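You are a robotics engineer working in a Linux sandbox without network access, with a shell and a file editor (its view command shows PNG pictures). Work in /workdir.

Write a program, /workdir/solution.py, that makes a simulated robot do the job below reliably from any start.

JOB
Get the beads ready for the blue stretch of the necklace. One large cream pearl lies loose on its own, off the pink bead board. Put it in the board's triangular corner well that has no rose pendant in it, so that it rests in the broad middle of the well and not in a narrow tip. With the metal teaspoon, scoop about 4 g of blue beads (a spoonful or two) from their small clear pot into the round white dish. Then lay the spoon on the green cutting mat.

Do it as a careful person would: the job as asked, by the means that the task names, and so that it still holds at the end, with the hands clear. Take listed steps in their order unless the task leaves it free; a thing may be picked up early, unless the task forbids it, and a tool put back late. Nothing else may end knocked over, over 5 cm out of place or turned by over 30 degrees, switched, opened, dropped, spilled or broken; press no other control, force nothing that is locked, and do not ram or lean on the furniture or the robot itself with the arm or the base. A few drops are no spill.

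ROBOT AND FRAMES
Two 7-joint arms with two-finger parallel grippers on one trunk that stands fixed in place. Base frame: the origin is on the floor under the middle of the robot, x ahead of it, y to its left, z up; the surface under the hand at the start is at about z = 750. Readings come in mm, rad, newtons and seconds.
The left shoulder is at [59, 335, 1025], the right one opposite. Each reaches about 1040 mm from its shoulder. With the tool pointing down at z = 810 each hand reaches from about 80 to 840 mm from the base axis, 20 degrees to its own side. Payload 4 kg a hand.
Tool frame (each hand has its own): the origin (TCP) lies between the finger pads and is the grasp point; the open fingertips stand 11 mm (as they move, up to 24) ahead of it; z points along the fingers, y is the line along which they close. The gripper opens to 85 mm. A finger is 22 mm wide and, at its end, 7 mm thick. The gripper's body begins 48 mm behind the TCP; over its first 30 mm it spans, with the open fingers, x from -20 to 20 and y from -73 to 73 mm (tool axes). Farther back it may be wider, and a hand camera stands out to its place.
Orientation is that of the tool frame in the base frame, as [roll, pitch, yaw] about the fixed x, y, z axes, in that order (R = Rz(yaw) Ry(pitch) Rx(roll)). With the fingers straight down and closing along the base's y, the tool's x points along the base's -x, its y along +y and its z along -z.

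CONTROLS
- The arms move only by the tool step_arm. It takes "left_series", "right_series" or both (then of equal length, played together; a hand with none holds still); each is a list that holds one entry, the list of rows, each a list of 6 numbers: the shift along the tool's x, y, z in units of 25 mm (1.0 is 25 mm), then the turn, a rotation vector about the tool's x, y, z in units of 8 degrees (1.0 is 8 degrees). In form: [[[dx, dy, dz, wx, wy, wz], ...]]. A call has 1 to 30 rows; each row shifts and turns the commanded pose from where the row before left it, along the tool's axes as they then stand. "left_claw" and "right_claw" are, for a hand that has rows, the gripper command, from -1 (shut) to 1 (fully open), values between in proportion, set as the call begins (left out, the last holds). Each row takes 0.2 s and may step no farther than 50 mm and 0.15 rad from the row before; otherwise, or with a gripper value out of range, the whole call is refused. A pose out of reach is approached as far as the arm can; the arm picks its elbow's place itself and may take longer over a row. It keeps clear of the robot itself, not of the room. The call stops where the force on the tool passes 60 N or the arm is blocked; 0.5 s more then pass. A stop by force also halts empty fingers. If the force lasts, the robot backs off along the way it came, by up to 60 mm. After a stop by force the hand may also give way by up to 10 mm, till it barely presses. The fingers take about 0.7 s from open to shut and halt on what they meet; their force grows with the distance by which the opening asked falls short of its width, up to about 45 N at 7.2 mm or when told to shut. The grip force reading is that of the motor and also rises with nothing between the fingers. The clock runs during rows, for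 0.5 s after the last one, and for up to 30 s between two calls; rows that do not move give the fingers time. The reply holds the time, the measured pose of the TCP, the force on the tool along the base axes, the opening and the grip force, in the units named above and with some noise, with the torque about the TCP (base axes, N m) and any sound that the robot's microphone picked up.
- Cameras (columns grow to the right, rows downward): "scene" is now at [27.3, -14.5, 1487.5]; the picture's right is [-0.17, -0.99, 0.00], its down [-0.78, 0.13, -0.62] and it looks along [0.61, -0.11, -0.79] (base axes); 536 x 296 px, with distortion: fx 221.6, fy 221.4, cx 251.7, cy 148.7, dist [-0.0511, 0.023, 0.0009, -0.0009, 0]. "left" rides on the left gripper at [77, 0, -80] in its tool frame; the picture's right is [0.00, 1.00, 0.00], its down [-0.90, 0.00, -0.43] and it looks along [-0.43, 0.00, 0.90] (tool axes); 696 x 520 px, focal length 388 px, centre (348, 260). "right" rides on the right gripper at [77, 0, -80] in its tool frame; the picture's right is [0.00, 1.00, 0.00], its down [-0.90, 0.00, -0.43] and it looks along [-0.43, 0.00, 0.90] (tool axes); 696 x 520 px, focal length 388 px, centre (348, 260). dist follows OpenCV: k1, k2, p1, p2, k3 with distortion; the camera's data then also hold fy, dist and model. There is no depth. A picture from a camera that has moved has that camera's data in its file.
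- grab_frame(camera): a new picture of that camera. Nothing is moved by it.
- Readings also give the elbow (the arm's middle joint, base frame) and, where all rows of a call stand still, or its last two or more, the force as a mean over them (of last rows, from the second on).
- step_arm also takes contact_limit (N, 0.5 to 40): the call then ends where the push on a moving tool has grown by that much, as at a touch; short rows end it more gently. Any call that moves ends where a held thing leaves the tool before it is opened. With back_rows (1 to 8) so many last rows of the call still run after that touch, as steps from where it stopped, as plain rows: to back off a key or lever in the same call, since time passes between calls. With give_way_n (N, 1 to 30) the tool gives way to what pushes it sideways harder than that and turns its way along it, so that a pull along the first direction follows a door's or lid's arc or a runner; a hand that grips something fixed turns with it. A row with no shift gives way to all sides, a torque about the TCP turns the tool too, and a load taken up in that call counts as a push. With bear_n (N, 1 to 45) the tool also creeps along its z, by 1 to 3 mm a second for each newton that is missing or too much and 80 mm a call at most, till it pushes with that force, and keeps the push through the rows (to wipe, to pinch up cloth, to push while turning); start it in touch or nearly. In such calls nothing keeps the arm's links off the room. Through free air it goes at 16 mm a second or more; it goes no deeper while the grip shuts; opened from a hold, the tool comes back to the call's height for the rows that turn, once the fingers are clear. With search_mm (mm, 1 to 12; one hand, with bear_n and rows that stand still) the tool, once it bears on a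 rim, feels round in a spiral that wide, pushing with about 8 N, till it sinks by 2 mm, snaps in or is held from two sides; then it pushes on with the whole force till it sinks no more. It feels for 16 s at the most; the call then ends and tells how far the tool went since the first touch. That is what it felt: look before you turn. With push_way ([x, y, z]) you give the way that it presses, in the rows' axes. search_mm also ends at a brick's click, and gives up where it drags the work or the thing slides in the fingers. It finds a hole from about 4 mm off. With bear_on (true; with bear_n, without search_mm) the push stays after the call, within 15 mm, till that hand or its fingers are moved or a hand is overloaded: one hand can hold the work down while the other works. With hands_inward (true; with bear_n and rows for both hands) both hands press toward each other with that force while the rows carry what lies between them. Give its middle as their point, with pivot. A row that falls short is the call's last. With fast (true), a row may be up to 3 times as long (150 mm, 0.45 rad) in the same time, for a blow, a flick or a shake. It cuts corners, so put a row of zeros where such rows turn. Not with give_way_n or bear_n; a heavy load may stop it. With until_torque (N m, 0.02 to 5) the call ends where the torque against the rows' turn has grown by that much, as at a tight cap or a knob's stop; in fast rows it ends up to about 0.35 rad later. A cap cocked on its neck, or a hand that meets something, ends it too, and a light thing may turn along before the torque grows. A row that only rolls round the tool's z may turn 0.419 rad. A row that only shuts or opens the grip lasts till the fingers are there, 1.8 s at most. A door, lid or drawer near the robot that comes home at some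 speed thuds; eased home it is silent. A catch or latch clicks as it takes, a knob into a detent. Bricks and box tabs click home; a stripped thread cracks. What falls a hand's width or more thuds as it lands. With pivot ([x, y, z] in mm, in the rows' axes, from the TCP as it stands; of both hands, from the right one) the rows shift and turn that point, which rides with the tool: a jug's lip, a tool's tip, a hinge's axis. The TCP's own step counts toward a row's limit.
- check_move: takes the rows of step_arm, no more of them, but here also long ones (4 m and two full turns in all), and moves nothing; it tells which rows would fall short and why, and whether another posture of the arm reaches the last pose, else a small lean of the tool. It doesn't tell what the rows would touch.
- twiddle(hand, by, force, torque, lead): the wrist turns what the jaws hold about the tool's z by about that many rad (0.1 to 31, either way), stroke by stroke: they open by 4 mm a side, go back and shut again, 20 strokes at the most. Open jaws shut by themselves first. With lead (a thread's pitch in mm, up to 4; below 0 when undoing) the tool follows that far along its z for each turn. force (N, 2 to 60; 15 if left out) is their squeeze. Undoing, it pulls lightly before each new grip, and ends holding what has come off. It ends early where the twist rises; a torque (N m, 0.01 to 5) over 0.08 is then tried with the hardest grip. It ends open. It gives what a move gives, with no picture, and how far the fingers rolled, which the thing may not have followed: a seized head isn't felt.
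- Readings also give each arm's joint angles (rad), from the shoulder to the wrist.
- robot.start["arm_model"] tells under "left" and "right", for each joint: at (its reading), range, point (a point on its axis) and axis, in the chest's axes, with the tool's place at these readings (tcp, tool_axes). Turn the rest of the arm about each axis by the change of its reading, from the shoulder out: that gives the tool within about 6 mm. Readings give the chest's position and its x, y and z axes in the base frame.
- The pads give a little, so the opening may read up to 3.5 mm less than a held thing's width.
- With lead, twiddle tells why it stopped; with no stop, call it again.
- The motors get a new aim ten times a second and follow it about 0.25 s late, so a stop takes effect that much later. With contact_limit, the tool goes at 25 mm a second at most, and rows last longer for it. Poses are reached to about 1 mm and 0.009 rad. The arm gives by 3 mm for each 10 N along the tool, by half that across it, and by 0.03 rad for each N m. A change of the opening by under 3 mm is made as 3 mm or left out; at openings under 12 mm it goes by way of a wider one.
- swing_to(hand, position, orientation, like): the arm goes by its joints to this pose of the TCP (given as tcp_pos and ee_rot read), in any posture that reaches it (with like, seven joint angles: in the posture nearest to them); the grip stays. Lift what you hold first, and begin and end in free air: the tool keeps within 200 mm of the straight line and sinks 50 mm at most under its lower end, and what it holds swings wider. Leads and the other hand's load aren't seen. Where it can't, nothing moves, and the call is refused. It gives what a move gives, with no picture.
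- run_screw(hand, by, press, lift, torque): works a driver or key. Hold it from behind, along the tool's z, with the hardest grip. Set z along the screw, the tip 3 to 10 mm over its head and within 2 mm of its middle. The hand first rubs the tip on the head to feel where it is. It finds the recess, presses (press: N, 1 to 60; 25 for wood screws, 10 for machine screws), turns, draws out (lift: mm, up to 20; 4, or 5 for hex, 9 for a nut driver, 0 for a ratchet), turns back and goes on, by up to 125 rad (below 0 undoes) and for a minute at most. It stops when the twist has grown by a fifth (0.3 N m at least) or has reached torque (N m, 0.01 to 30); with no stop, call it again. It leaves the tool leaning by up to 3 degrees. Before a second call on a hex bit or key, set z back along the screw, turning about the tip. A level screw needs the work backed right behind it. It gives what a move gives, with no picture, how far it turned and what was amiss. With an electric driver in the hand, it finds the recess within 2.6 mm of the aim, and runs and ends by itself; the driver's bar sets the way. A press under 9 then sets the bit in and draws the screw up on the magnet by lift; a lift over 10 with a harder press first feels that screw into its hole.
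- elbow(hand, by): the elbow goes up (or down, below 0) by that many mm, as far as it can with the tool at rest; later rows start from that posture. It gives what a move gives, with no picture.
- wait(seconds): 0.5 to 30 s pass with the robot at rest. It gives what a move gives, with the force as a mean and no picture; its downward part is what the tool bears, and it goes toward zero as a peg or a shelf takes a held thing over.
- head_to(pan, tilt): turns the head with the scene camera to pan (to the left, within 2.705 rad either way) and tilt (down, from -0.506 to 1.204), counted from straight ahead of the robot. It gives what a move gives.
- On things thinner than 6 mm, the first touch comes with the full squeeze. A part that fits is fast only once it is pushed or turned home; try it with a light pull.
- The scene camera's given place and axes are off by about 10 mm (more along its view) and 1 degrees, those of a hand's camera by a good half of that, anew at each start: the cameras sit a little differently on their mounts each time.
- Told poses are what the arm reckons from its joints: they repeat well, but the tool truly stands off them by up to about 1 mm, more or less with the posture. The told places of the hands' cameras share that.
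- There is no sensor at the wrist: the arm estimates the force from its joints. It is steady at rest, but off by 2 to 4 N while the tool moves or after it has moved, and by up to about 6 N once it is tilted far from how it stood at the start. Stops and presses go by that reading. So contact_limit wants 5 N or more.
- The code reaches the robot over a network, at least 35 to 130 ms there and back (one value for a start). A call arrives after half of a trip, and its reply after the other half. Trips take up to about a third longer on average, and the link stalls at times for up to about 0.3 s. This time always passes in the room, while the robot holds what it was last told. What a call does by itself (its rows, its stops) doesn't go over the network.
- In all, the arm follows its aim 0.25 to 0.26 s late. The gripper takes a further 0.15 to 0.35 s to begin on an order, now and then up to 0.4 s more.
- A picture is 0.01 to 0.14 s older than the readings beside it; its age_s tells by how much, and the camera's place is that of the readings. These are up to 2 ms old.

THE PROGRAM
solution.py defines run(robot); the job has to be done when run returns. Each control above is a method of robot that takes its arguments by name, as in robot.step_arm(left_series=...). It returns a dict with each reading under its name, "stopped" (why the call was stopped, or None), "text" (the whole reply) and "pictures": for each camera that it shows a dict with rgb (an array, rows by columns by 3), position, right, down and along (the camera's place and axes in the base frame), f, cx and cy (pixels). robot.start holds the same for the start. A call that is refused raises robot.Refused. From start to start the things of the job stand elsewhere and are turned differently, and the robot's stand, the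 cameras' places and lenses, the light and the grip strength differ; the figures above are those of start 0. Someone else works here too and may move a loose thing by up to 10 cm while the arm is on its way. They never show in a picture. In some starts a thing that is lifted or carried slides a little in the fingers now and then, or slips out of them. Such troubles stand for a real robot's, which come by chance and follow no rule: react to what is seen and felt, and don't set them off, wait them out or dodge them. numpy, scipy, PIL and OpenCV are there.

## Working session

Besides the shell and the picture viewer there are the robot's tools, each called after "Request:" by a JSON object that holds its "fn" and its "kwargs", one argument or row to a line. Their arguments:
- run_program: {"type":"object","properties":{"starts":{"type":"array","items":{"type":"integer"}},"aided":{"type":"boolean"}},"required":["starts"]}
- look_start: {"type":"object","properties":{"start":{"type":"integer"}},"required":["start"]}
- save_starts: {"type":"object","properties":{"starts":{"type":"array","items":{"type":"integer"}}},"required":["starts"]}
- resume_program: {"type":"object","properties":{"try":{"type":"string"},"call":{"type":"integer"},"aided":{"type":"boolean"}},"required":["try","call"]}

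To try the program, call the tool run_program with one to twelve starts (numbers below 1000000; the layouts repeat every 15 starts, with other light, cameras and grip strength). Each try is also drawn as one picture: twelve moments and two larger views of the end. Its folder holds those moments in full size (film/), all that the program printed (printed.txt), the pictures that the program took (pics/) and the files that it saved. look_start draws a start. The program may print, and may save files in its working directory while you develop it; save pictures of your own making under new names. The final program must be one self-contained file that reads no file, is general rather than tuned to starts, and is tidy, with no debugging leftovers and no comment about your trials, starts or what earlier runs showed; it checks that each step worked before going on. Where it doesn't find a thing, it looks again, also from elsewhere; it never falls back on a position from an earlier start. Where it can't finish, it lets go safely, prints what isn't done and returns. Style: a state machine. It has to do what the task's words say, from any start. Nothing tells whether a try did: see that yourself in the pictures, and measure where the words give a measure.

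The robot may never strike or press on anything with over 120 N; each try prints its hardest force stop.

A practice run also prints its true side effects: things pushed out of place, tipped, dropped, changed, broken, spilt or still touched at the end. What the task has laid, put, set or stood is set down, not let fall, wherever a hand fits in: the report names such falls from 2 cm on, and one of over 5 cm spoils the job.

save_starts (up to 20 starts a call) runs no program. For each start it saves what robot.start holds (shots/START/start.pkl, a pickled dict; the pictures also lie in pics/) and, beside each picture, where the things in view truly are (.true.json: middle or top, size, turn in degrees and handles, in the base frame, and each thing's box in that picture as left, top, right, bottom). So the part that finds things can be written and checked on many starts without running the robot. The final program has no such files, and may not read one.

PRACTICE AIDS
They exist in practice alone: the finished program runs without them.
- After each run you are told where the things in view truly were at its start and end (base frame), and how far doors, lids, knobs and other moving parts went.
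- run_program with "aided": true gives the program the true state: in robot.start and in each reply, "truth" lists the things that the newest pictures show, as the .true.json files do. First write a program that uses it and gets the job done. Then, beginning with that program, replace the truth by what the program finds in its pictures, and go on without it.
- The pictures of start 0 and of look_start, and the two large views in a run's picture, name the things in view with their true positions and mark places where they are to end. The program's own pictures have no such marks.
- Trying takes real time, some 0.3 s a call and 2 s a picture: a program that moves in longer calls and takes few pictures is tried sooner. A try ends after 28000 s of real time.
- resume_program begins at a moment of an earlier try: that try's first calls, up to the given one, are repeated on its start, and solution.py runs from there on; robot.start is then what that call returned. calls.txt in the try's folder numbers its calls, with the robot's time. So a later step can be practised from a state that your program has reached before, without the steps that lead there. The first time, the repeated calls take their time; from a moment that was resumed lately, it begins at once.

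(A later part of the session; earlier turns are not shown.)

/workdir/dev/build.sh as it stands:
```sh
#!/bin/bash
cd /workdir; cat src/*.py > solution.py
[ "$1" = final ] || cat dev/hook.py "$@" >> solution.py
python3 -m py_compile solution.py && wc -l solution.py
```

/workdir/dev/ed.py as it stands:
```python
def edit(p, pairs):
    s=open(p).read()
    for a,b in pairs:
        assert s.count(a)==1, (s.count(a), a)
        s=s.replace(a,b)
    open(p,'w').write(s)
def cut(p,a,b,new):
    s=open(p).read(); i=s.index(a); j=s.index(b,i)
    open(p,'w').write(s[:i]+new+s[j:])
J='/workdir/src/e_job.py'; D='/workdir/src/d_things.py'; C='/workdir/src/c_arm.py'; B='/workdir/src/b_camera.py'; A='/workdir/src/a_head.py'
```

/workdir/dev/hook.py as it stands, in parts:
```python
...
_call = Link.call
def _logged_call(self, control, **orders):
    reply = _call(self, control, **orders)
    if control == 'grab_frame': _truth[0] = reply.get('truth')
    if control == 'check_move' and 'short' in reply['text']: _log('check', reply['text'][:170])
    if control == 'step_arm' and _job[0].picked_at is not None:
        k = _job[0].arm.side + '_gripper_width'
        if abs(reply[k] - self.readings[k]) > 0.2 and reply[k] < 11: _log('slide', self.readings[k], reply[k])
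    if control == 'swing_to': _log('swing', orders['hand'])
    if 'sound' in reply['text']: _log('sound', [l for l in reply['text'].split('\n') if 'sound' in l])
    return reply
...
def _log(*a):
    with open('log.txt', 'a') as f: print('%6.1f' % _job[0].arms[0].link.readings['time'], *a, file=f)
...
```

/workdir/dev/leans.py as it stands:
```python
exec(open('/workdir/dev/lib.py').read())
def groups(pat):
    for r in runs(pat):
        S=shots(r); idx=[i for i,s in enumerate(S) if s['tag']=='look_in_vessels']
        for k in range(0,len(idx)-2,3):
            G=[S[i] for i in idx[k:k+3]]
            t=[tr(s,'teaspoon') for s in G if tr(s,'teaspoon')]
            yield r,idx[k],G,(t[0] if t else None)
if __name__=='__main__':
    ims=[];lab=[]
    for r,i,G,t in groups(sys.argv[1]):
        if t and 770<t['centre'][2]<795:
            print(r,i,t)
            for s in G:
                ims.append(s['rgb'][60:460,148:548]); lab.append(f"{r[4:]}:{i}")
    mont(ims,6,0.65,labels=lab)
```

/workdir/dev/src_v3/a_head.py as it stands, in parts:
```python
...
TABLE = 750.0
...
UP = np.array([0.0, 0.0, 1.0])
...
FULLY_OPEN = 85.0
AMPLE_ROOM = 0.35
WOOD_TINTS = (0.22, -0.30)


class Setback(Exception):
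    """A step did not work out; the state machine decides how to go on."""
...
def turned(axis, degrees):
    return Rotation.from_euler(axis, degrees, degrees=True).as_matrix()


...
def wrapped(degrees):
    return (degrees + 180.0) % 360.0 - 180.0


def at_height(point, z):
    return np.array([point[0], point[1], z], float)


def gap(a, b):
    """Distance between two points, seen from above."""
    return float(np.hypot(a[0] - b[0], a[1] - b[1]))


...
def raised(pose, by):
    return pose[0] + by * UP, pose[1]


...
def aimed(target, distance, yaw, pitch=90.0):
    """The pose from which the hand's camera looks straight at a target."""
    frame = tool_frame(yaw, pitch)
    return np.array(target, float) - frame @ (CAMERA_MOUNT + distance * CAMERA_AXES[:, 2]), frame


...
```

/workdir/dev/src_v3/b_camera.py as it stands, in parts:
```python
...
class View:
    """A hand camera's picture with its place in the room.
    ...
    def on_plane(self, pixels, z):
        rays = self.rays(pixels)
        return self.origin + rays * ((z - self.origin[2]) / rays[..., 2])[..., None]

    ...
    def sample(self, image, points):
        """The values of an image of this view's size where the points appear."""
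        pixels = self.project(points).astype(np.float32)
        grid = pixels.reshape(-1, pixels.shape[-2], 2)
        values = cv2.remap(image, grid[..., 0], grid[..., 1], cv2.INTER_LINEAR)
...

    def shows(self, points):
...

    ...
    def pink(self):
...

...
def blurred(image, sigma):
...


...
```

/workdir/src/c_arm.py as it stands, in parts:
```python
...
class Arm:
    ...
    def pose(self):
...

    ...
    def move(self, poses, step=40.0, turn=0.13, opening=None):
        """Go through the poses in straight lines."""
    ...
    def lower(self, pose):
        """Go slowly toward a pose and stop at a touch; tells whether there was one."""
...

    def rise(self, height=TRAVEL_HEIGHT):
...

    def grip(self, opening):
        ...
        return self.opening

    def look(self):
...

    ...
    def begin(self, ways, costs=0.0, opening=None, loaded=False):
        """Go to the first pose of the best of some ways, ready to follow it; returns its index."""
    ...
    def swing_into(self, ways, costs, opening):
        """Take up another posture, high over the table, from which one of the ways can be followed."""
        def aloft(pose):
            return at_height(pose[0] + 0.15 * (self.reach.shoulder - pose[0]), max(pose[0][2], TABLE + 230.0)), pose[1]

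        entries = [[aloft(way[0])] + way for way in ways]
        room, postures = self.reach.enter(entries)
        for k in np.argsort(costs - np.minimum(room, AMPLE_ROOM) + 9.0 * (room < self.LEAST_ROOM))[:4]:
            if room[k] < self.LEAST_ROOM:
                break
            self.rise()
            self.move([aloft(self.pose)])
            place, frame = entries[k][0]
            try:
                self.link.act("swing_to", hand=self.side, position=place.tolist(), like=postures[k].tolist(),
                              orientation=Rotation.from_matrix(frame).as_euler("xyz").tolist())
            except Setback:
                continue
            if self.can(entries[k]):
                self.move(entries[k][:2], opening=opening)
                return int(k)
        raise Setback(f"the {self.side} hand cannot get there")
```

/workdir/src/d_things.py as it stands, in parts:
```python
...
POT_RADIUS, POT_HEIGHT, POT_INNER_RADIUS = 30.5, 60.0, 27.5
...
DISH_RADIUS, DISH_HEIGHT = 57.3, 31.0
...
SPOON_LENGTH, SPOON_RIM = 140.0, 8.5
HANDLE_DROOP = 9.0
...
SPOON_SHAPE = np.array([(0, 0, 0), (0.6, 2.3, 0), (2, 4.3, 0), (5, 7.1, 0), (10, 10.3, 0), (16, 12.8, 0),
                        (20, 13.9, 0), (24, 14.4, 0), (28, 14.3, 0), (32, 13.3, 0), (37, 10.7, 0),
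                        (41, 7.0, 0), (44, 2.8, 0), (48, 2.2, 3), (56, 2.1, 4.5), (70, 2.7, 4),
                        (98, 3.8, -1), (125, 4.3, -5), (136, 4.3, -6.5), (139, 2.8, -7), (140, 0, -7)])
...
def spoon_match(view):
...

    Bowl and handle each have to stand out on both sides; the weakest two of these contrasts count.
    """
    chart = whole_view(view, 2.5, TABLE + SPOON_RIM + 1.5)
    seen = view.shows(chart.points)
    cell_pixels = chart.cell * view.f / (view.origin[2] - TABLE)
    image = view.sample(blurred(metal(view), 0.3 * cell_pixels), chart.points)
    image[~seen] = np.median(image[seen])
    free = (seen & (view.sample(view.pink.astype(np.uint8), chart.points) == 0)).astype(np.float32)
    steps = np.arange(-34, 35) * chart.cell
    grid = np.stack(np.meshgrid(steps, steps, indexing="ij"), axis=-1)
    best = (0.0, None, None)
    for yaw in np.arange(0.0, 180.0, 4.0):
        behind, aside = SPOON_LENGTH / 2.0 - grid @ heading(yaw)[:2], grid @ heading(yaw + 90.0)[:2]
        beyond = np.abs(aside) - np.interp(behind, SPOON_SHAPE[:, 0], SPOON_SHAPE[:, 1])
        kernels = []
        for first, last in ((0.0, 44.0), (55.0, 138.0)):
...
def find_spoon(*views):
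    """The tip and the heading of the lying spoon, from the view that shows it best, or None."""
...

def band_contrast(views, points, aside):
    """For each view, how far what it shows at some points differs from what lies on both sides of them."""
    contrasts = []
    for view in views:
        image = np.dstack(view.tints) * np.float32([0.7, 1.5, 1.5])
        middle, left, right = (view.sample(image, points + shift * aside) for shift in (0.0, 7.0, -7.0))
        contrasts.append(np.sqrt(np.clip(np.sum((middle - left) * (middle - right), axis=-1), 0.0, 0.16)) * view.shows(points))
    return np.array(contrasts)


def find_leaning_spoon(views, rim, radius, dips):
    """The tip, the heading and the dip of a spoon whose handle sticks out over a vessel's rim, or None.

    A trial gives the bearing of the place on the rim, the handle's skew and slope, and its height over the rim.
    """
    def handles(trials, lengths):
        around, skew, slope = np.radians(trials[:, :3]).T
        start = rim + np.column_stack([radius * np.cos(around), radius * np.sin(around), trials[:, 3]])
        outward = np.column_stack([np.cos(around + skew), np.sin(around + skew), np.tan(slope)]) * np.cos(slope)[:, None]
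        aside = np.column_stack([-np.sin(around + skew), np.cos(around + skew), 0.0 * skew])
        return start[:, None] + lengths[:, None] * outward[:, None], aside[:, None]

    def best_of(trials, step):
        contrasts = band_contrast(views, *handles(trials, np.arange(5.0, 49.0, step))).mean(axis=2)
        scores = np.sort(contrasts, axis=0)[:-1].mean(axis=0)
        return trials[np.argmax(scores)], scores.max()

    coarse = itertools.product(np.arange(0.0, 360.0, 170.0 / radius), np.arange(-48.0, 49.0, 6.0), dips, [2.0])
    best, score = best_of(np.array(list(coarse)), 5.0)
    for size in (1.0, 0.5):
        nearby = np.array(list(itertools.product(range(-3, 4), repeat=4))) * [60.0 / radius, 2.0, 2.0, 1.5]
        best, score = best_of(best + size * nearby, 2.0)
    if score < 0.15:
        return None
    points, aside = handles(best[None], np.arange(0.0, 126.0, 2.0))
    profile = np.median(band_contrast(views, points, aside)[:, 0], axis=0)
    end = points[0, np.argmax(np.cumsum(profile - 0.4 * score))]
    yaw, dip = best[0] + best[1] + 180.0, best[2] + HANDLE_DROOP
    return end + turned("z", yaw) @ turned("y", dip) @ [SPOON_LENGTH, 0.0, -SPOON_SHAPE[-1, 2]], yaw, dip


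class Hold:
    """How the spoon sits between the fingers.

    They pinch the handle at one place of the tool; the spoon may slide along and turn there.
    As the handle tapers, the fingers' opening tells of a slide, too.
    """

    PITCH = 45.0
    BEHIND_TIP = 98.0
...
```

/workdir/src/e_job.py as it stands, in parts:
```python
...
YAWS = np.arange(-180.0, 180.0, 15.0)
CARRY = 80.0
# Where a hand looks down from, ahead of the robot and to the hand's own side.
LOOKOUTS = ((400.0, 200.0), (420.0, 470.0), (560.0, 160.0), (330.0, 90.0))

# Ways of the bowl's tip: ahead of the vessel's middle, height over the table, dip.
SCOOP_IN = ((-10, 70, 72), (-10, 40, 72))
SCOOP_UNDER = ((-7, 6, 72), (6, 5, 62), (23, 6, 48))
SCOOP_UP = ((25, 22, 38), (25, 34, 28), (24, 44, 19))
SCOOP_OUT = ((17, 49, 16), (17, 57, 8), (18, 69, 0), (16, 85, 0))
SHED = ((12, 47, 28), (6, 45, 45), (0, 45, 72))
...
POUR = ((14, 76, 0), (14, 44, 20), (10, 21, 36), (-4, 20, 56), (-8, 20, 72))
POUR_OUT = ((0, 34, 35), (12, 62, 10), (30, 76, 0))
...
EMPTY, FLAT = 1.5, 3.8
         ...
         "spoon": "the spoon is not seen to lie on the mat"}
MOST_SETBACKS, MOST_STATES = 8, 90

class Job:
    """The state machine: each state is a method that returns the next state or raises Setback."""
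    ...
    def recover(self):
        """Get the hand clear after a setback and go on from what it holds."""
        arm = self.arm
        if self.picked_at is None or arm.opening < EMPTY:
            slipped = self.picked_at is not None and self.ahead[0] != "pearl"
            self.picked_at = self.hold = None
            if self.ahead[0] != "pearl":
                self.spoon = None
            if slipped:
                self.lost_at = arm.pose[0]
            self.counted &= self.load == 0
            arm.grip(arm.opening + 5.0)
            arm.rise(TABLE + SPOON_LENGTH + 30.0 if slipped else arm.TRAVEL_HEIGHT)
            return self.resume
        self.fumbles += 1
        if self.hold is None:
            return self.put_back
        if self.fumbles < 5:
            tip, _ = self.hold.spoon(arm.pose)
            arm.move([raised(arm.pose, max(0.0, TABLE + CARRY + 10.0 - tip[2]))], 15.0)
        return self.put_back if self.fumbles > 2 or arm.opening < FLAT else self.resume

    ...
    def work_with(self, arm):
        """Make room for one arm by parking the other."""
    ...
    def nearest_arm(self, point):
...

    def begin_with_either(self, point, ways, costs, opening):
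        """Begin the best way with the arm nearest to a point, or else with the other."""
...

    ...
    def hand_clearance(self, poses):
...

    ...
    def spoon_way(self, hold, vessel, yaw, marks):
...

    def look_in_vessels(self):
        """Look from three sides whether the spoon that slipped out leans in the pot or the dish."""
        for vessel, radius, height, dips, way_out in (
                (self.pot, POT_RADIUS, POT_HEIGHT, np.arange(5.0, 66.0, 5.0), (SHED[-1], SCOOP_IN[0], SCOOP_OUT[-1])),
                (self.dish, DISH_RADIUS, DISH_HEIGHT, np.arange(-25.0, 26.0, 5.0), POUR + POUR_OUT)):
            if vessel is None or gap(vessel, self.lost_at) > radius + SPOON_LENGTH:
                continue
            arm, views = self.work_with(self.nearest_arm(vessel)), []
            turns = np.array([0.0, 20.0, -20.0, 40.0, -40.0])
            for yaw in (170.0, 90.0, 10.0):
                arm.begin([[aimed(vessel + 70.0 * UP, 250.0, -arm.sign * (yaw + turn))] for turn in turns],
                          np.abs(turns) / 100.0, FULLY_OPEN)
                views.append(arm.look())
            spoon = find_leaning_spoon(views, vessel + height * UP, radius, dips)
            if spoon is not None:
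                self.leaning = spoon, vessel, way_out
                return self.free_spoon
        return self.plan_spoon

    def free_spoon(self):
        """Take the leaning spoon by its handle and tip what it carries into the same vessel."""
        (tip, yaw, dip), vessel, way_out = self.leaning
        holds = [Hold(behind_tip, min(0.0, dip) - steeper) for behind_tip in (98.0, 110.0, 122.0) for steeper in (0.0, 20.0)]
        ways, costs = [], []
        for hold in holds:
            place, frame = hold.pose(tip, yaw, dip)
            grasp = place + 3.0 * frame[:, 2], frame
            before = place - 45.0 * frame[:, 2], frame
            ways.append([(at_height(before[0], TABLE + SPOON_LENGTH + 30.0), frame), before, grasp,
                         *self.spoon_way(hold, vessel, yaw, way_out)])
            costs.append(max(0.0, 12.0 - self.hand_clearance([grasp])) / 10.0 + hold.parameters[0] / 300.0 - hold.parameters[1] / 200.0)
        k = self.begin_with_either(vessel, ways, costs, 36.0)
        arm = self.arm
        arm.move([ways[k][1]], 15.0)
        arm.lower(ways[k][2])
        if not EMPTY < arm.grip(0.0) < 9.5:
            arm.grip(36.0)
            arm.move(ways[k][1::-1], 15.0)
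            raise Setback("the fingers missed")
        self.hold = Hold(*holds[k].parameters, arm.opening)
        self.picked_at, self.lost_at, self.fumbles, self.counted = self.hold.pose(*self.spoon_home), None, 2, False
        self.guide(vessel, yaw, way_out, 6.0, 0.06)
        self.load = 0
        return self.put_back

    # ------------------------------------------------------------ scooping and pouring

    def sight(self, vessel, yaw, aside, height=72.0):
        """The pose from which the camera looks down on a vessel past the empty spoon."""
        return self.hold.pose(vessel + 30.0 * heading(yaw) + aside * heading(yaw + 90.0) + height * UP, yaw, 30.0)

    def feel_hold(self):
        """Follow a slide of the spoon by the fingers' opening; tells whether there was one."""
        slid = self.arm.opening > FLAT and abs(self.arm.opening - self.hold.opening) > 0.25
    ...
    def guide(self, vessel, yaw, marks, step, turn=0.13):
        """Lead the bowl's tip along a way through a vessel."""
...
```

View /tmp/a.png

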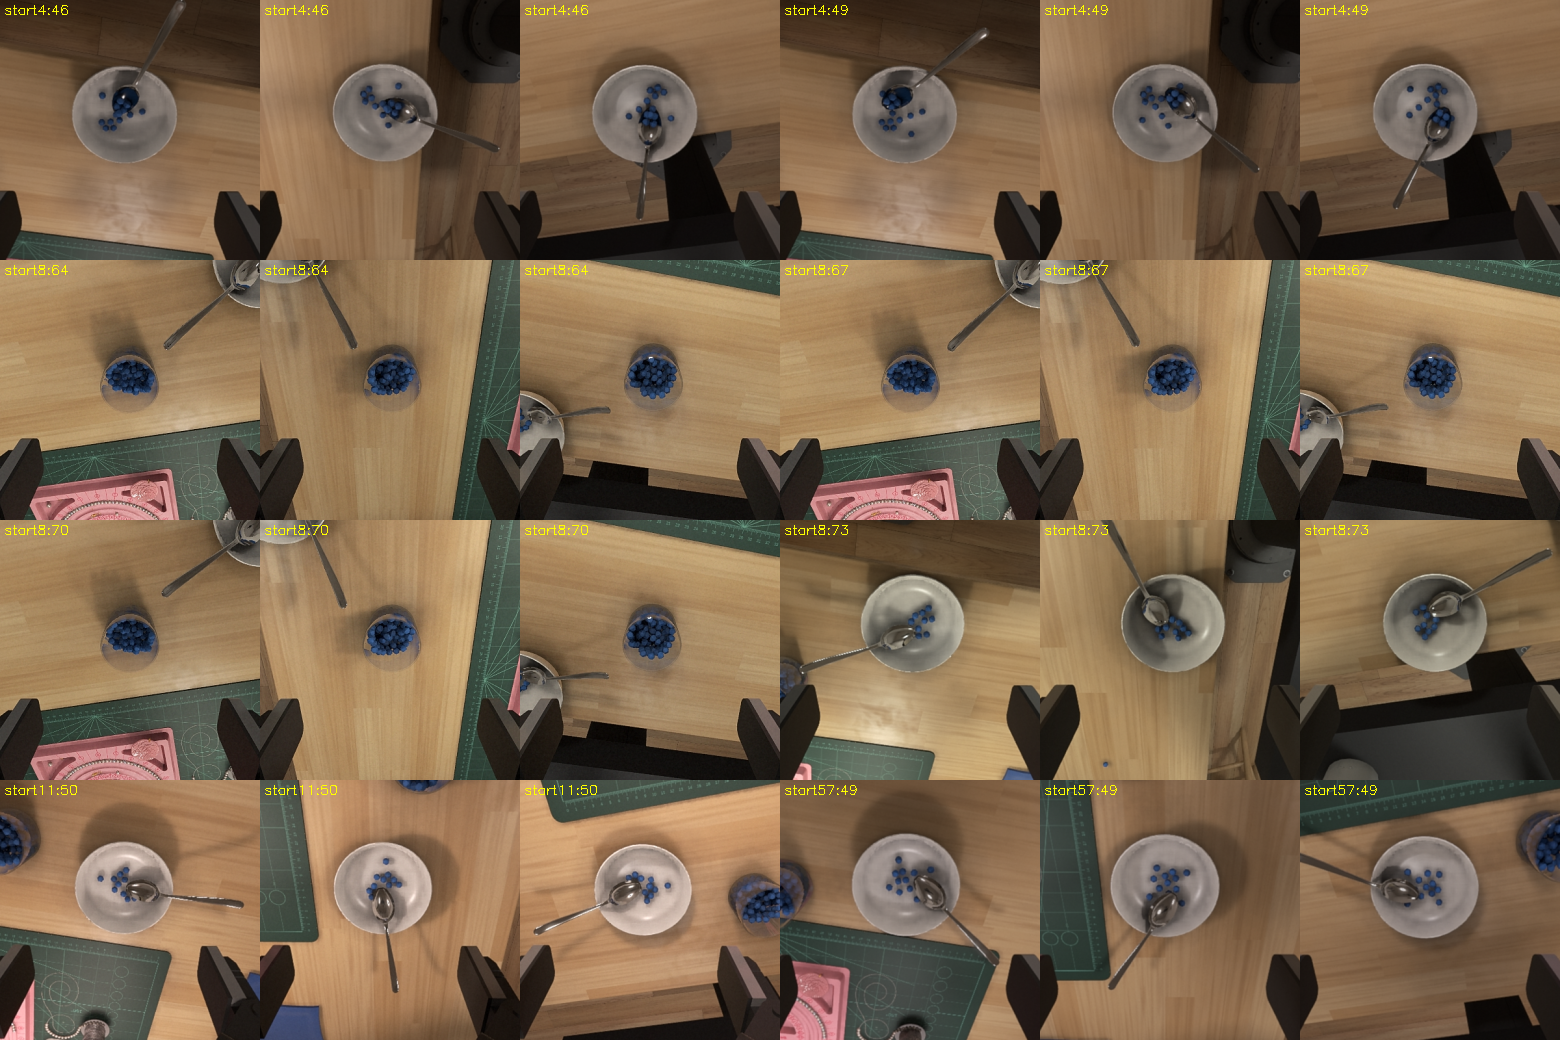

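```bash
cd /workdir && cat > /tmp/e.py <<'E'
exec(open('/workdir/dev/ed.py').read())
cut(D,'def band_contrast','class Hold:','''def band_contrast(views, points, aside):
    """For each view, how far what it shows at some points differs from what lies on both sides of them."""
    contrasts = []
    for view in views:
        image = blurred(np.dstack(view.tints) * [0.7, 1.5, 1.5], 1.8)
        middle, left, right = (view.sample(image, points + shift * aside) for shift in (0.0, 8.0, -8.0))
        band = np.sqrt(np.maximum(0.0, np.sum((middle - left) * (middle - right), axis=-1)))
        contrasts.append(band / (band + 0.3) * view.shows(points))
    return np.array(contrasts)


def find_leaning_spoon(views, rim, radius, slopes):
    """The tip, the heading and the dip of a spoon whose handle sticks out over a vessel's rim, or None.

    A trial gives the bearing of the place on the rim, the handle's skew and slope, and its height over the rim.
    """
    def handles(trials, lengths):
        around, skew, slope = np.radians(trials[:, :3]).T
        start = rim + np.column_stack([radius * np.cos(around), radius * np.sin(around), trials[:, 3]])
        outward = np.column_stack([np.cos(around + skew), np.sin(around + skew), np.tan(slope)]) * np.cos(slope)[:, None]
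        aside = np.column_stack([-np.sin(around + skew), np.cos(around + skew), 0.0 * skew])
        return start[:, None] + lengths[:, None] * outward[:, None], aside[:, None]

    trials = np.array(list(itertools.product(np.arange(0.0, 360.0, 170.0 / radius), np.arange(-48.0, 49.0, 6.0), slopes, [2.0])))
    nearby = np.array(list(itertools.product(range(-3, 4), repeat=4))) * [60.0 / radius, 2.0, 2.0, 1.5]
    length = 50.0
    for size in (1.0, 1.0, 0.5, 0.0):
        contrasts = band_contrast(views, *handles(trials, np.linspace(6.0, length - 3.0, 12))).mean(axis=2)
        scores = np.sqrt(contrasts).mean(axis=0) ** 2
        best, score = trials[np.argmax(scores)], scores.max()
        points, aside = handles(best[None], np.arange(126.0))
        profile = band_contrast(views, points, aside)[:, 0].mean(axis=0)
        length = 40 + np.argmax(np.cumsum(profile - 0.5 * score)[40:])
        trials = best + size * nearby
    if score < 0.27:
        return None
    yaw, dip = best[0] + best[1] + 180.0, best[2] + HANDLE_DROOP
    return points[0, length] + turned("z", yaw) @ turned("y", dip) @ [SPOON_LENGTH, 0.0, -SPOON_SHAPE[-1, 2]], yaw, dip


''')
E
python /tmp/e.py; cat > dev/leans2.py <<'E'
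exec(open('/workdir/dev/leans.py').read().split("if __name__")[0])
src=open('/workdir/src/d_things.py').read(); src=src[src.index('def find_leaning_spoon'):src.index('class Hold')]
exec(src.replace('if score < 0.27:','global SC; SC=(round(float(score),2),length,best.round(0))\n    if 0:'))
for r,i,G,t in groups(sys.argv[1]):
    V=[View(s,s['mount']) for s in G]; st=G[0]['state']
    c=V[0].on_plane(V[0].middle,820.)
    isp=gap(c,st['pot'])<gap(c,st['dish'])
    ves,rad,h,d=(st['pot'],POT_RADIUS,POT_HEIGHT,np.arange(25,66,5.)) if isp else (st['dish'],DISH_RADIUS,DISH_HEIGHT,np.arange(-25,26,5.))
    tip,yaw,dip=find_leaning_spoon(V,ves+h*UP,rad,d)
    o=''
    if t:
        R=turned('z',yaw)@turned('y',dip)
        o=f"err {R.T@(tip+R@[-70,0,-1]-t['centre'])} yaw {wrapped(yaw-t['yaw']):.0f} dip {dip-t['tilt']:.0f} truez {t['centre'][2]}"
    print(r[4:],i,'pot ' if isp else 'dish',*SC,o)
E
python dev/leans2.py '028*'
```

```text
start4 26 pot  0.6 75 [259.  -1.  51.   4.] err [ 2.43 -0.13 -1.96] yaw -2 dip 0 truez 818.0
start4 35 pot  0.63 61 [285.   0.  49.   4.] err [ 1.12 -0.17 -5.57] yaw 0 dip 6 truez 808.0
start4 46 dish 0.52 73 [172.  -9.   8.   6.] err [-1.56 -0.86  1.54] yaw -0 dip -5 truez 781.0
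start4 49 dish 0.53 66 [165. -24.   5.  10.] err [ 0.76 -2.1   6.26] yaw -0 dip -7 truez 780.0
start8 23 pot  0.57 63 [327.   4.  47.   1.] err [ 1.67  1.24 -7.09] yaw 2 dip 6 truez 808.0
start8 32 dish 0.19 125 [205.  52. -30.   3.] err [-213.02   87.07   76.35] yaw 58 dip -39 truez 757.0
start8 38 dish 0.23 125 [205.  50. -33.   5.] err [-209.54   82.04   87.68] yaw 56 dip -42 truez 757.0
start8 48 pot  0.59 76 [314.   5.  55.  -0.] err [-0.66  1.03 -4.28] yaw 3 dip 5 truez 813.0
start8 64 pot  0.16 99 [86. 60. 62. -1.] err [-20.03 -17.71  86.75] yaw -152 dip 45 truez 785.0
start8 67 pot  0.2 50 [84. 51. 65. -0.] err [22.59  1.7  98.47] yaw -166 dip 49 truez 784.0
start8 70 pot  0.17 71 [84. 51. 61.  2.] err [  7.39   2.47 100.33] yaw -157 dip 47 truez 783.0
start8 73 dish 0.57 76 [303. -10.  13.   4.] err [ 3.23  2.11 -0.92] yaw 1 dip -1 truez 783.0
start11 23 pot  0.51 70 [104.  -7.  52.   2.] err [ 3.51 -0.48 -2.23] yaw -7 dip 0 truez 813.0
start11 26 dish 0.1 103 [350. -39.  12.  12.] err [-194.87  105.29  -34.44] yaw 168 dip 3 truez 757.0
start11 35 pot  0.58 63 [91. -1. 50.  3.] err [ 1.77  0.39 -6.57] yaw -1 dip 6 truez 809.0
start11 50 dish 0.6 81 [96.  2. 12.  4.] err [-0.4   0.17 -1.38] yaw -1 dip -3 truez 783.0
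start57 23 pot  0.34 73 [61. -6. 47.  0.] err [-4.5  -1.65 -6.3 ] yaw -4 dip 6 truez 809.0
start57 32 pot  0.36 63 [62.  6. 43.  5.] err [ 4.78  0.87 -1.19] yaw 4 dip 1 truez 811.0
start57 38 dish 0.13 61 [135.  -2.   0.  13.] err [ 53.75 -51.34  41.14] yaw 104 dip -9 truez 757.0
start57 49 dish 0.52 86 [ 68. -10.  -5.   7.] err [-2.52  2.03 -0.32] yaw 3 dip -13 truez 782.0
```

```bash
cd /workdir && cat > /tmp/e.py <<'E'
exec(open('/workdir/dev/ed.py').read())
cut(J,'    def look_in_vessels','    # ------------------------------------------------------------ scooping and pouring','''    def look_in_vessels(self):
        """Look from three sides whether the spoon that slipped out leans in the pot or the dish."""
        views = []
        for vessel, radius, height, slopes, way_out in (
                (self.pot, POT_RADIUS, POT_HEIGHT, np.arange(25.0, 66.0, 5.0), (SHED[-1], SCOOP_IN[0], SCOOP_OUT[-1])),
                (self.dish, DISH_RADIUS, DISH_HEIGHT, np.arange(-25.0, 26.0, 5.0), POUR + POUR_OUT)):
            if vessel is None or gap(vessel, self.lost_at) > radius + SPOON_LENGTH:
                continue
            arm = self.work_with(self.nearest_arm(vessel))
            turns = np.array([0.0, 20.0, -20.0, 40.0, -40.0])
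            for yaw in (170.0, 90.0, 10.0):
                arm.begin([[aimed(vessel + 70.0 * UP, 250.0, -arm.sign * (yaw + turn))] for turn in turns],
                          np.abs(turns) / 100.0, FULLY_OPEN)
                views.append(arm.look())
            spoon = find_leaning_spoon(views[-3:], vessel + height * UP, radius, slopes)
            if spoon is not None:
                self.leaning = spoon, vessel, way_out
                return self.free_spoon
        self.spoon, self.spoon_is_turned = find_spoon(*views) if views else None, False
        return self.plan_spoon

    def free_spoon(self):
        """Take the leaning spoon by its handle and tip what it carries into the same vessel."""
        (tip, yaw, dip), vessel, way_out = self.leaning
        holds, ways, costs = [], [], []
        for behind_tip, steeper in itertools.product((98.0, 110.0, 122.0), (0.0, 20.0)):
            holds.append(Hold(behind_tip, min(0.0, dip) - steeper))
            place, frame = holds[-1].pose(tip, yaw, dip)
            before, grasp = ((place + depth * frame[:, 2], frame) for depth in (-45.0, 4.0))
            ways.append([(at_height(before[0], OVER_SPOON), frame), before, grasp, *self.spoon_way(holds[-1], vessel, yaw, way_out)])
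            costs.append(max(0.0, 12.0 - self.hand_clearance([grasp])) / 10.0 + behind_tip / 300.0 + steeper / 200.0)
        k = self.begin_with_either(vessel, ways, costs, 36.0)
        arm, (over, before, grasp) = self.arm, ways[k][:3]
        arm.move([before], 15.0)
        arm.lower(grasp)
        if not EMPTY < arm.grip(0.0) < 9.5:
            arm.grip(36.0)
            arm.move([before, over], 15.0)
            raise Setback("the fingers missed")
        self.hold = Hold(*holds[k].parameters, opening=arm.opening)
        self.picked_at, self.lost_at = self.hold.pose(*self.spoon_home), None
        self.fumbles, self.counted = MOST_FUMBLES, False
        self.guide(vessel, yaw, way_out, 6.0, 0.06)
        self.load = 0
        return self.put_back

''')
edit(J,[('arm.rise(TABLE + SPOON_LENGTH + 30.0 if slipped else arm.TRAVEL_HEIGHT)','arm.rise(OVER_SPOON if slipped else arm.TRAVEL_HEIGHT)'),
('CARRY = 80.0\n','CARRY = 80.0\n# The height at which a hand clears a spoon that stands in the pot.\nOVER_SPOON = TABLE + SPOON_LENGTH + 30.0\n'),
('MOST_SETBACKS, MOST_STATES = 8, 90','MOST_FUMBLES, MOST_SETBACKS, MOST_STATES = 2, 8, 90'),
('if self.fumbles < 5:','if self.fumbles < MOST_FUMBLES + 3:'),
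('self.fumbles > 2 or','self.fumbles > MOST_FUMBLES or'),
])
edit(D,[('''    free = (seen & (view.sample(view.pink.astype(np.uint8), chart.points) == 0)).astype(np.float32)''',
'''    off_board = view.sample(view.pink.astype(np.uint8), chart.points) == 0
    free = (seen & off_board & (np.linalg.norm(chart.points[..., :2], axis=-1) < FARTHEST_REACH)).astype(np.float32)''')])
edit(A,[('AMPLE_ROOM = 0.35\n','AMPLE_ROOM = 0.35\nFARTHEST_REACH = 930.0\n')])
edit(C,[('''        for k in np.argsort(costs - np.minimum(room, AMPLE_ROOM) + 9.0 * (room < self.LEAST_ROOM))[:4]:
            if room[k] < self.LEAST_ROOM:
                break
            self.rise()''','''        tried = []
        for k in np.argsort(costs - np.minimum(room, AMPLE_ROOM)):
            if room[k] < self.LEAST_ROOM or len(tried) > 7 or any(np.abs(postures[k] - other).max() < 0.3 for other in tried):
                continue
            tried.append(postures[k])
            self.rise()''')])
edit('/workdir/dev/hook.py',[('''    reply = _call(self, control, **orders)
''','''    try:
        reply = _call(self, control, **orders)
    except Setback as e:
        _log('REFUSED', e); raise
''')])
E
python /tmp/e.py; dev/build.sh dev/x_drop.py; grep -c swing runs/02[4-8]*/log.txt | awk -F: '{s+=$2} END{print s}'
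```

```text
1814 solution.py
18
```

```bash
cd /workdir && cat > dev/x_drop.py <<'E'


# ------------------------------------------------ development only: let the spoon go at chosen moments, to practise getting it back
_guide = Job.guide
_plan = []
def _drop(self):
    _log('DROP at', _plan.pop(0))
    self.arm.grip(16.0)
    self.arm.move([raised(self.arm.pose, 45.0)], 15.0)
    self.arm.grip(0.0)
    self.setbacks = self.states = 0
    raise Setback('dropped for practice')
def _dropping_guide(self, vessel, yaw, marks, step, turn=0.13):
    caller = _sys._getframe(1).f_code.co_name
    if not _plan:
        h = int(self.arms[0].link.robot.start['pictures']['left']['rgb'].astype(int).sum())
        pots = ['above', 'above', SCOOP_UNDER[1], SCOOP_UP[1], SCOOP_UP[2], SCOOP_OUT[1]]
        dishes = [POUR[2], POUR[3], POUR[4], POUR_OUT[0], POUR_OUT[2], 'weigh', 'weigh']
        _plan.extend([pots[h % 6], dishes[h // 6 % 7], None])
        _log('plan', _plan)
    marks = list(marks)
    if caller == 'scoop' and _plan[0] == 'above': _drop(self)
    if caller in ('scoop', 'pour') and _plan[0] in marks:
        _guide(self, vessel, yaw, marks[:marks.index(_plan[0]) + 1], step, turn)
        _drop(self)
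    return _guide(self, vessel, yaw, marks, step, turn)
Job.guide = _dropping_guide
_count2 = count_in_dish
def count_in_dish(view, dish):
    if _plan and _plan[0] == 'weigh': _drop(_job[0])
    return _count2(view, dish)
_lean = find_leaning_spoon
def find_leaning_spoon(*a):
    r = _lean(*a); _log('   leaning', r and [np.round(x, 0).tolist() for x in r], [{k: t[k] for k in ('centre', 'yaw', 'tilt')} for t in _truth[0] or [] if 'spoon' in t['name']]); return r
E
dev/build.sh dev/x_drop.py; cat > dev/drops.sh <<'E'
#!/bin/bash
for d in /workdir/runs/$1; do echo == $(basename $d); grep -E "DROP|leaning|SETBACK|REFUSED|free_spoon|weigh |sound" $d/log.txt | grep -v "dropped for" | sed -E 's/cpu ([0-9.]+) /c\1 /; s/ pot \[[^]]*\]//; s/ yaws .*//; s/ shots / s/; s/ hold None//; s/\.0\b//g; s/; the commanded.*//' | cut -c1-${2:-150}; done
E
chmod +x dev/drops.sh
```

```text
1821 solution.py
```

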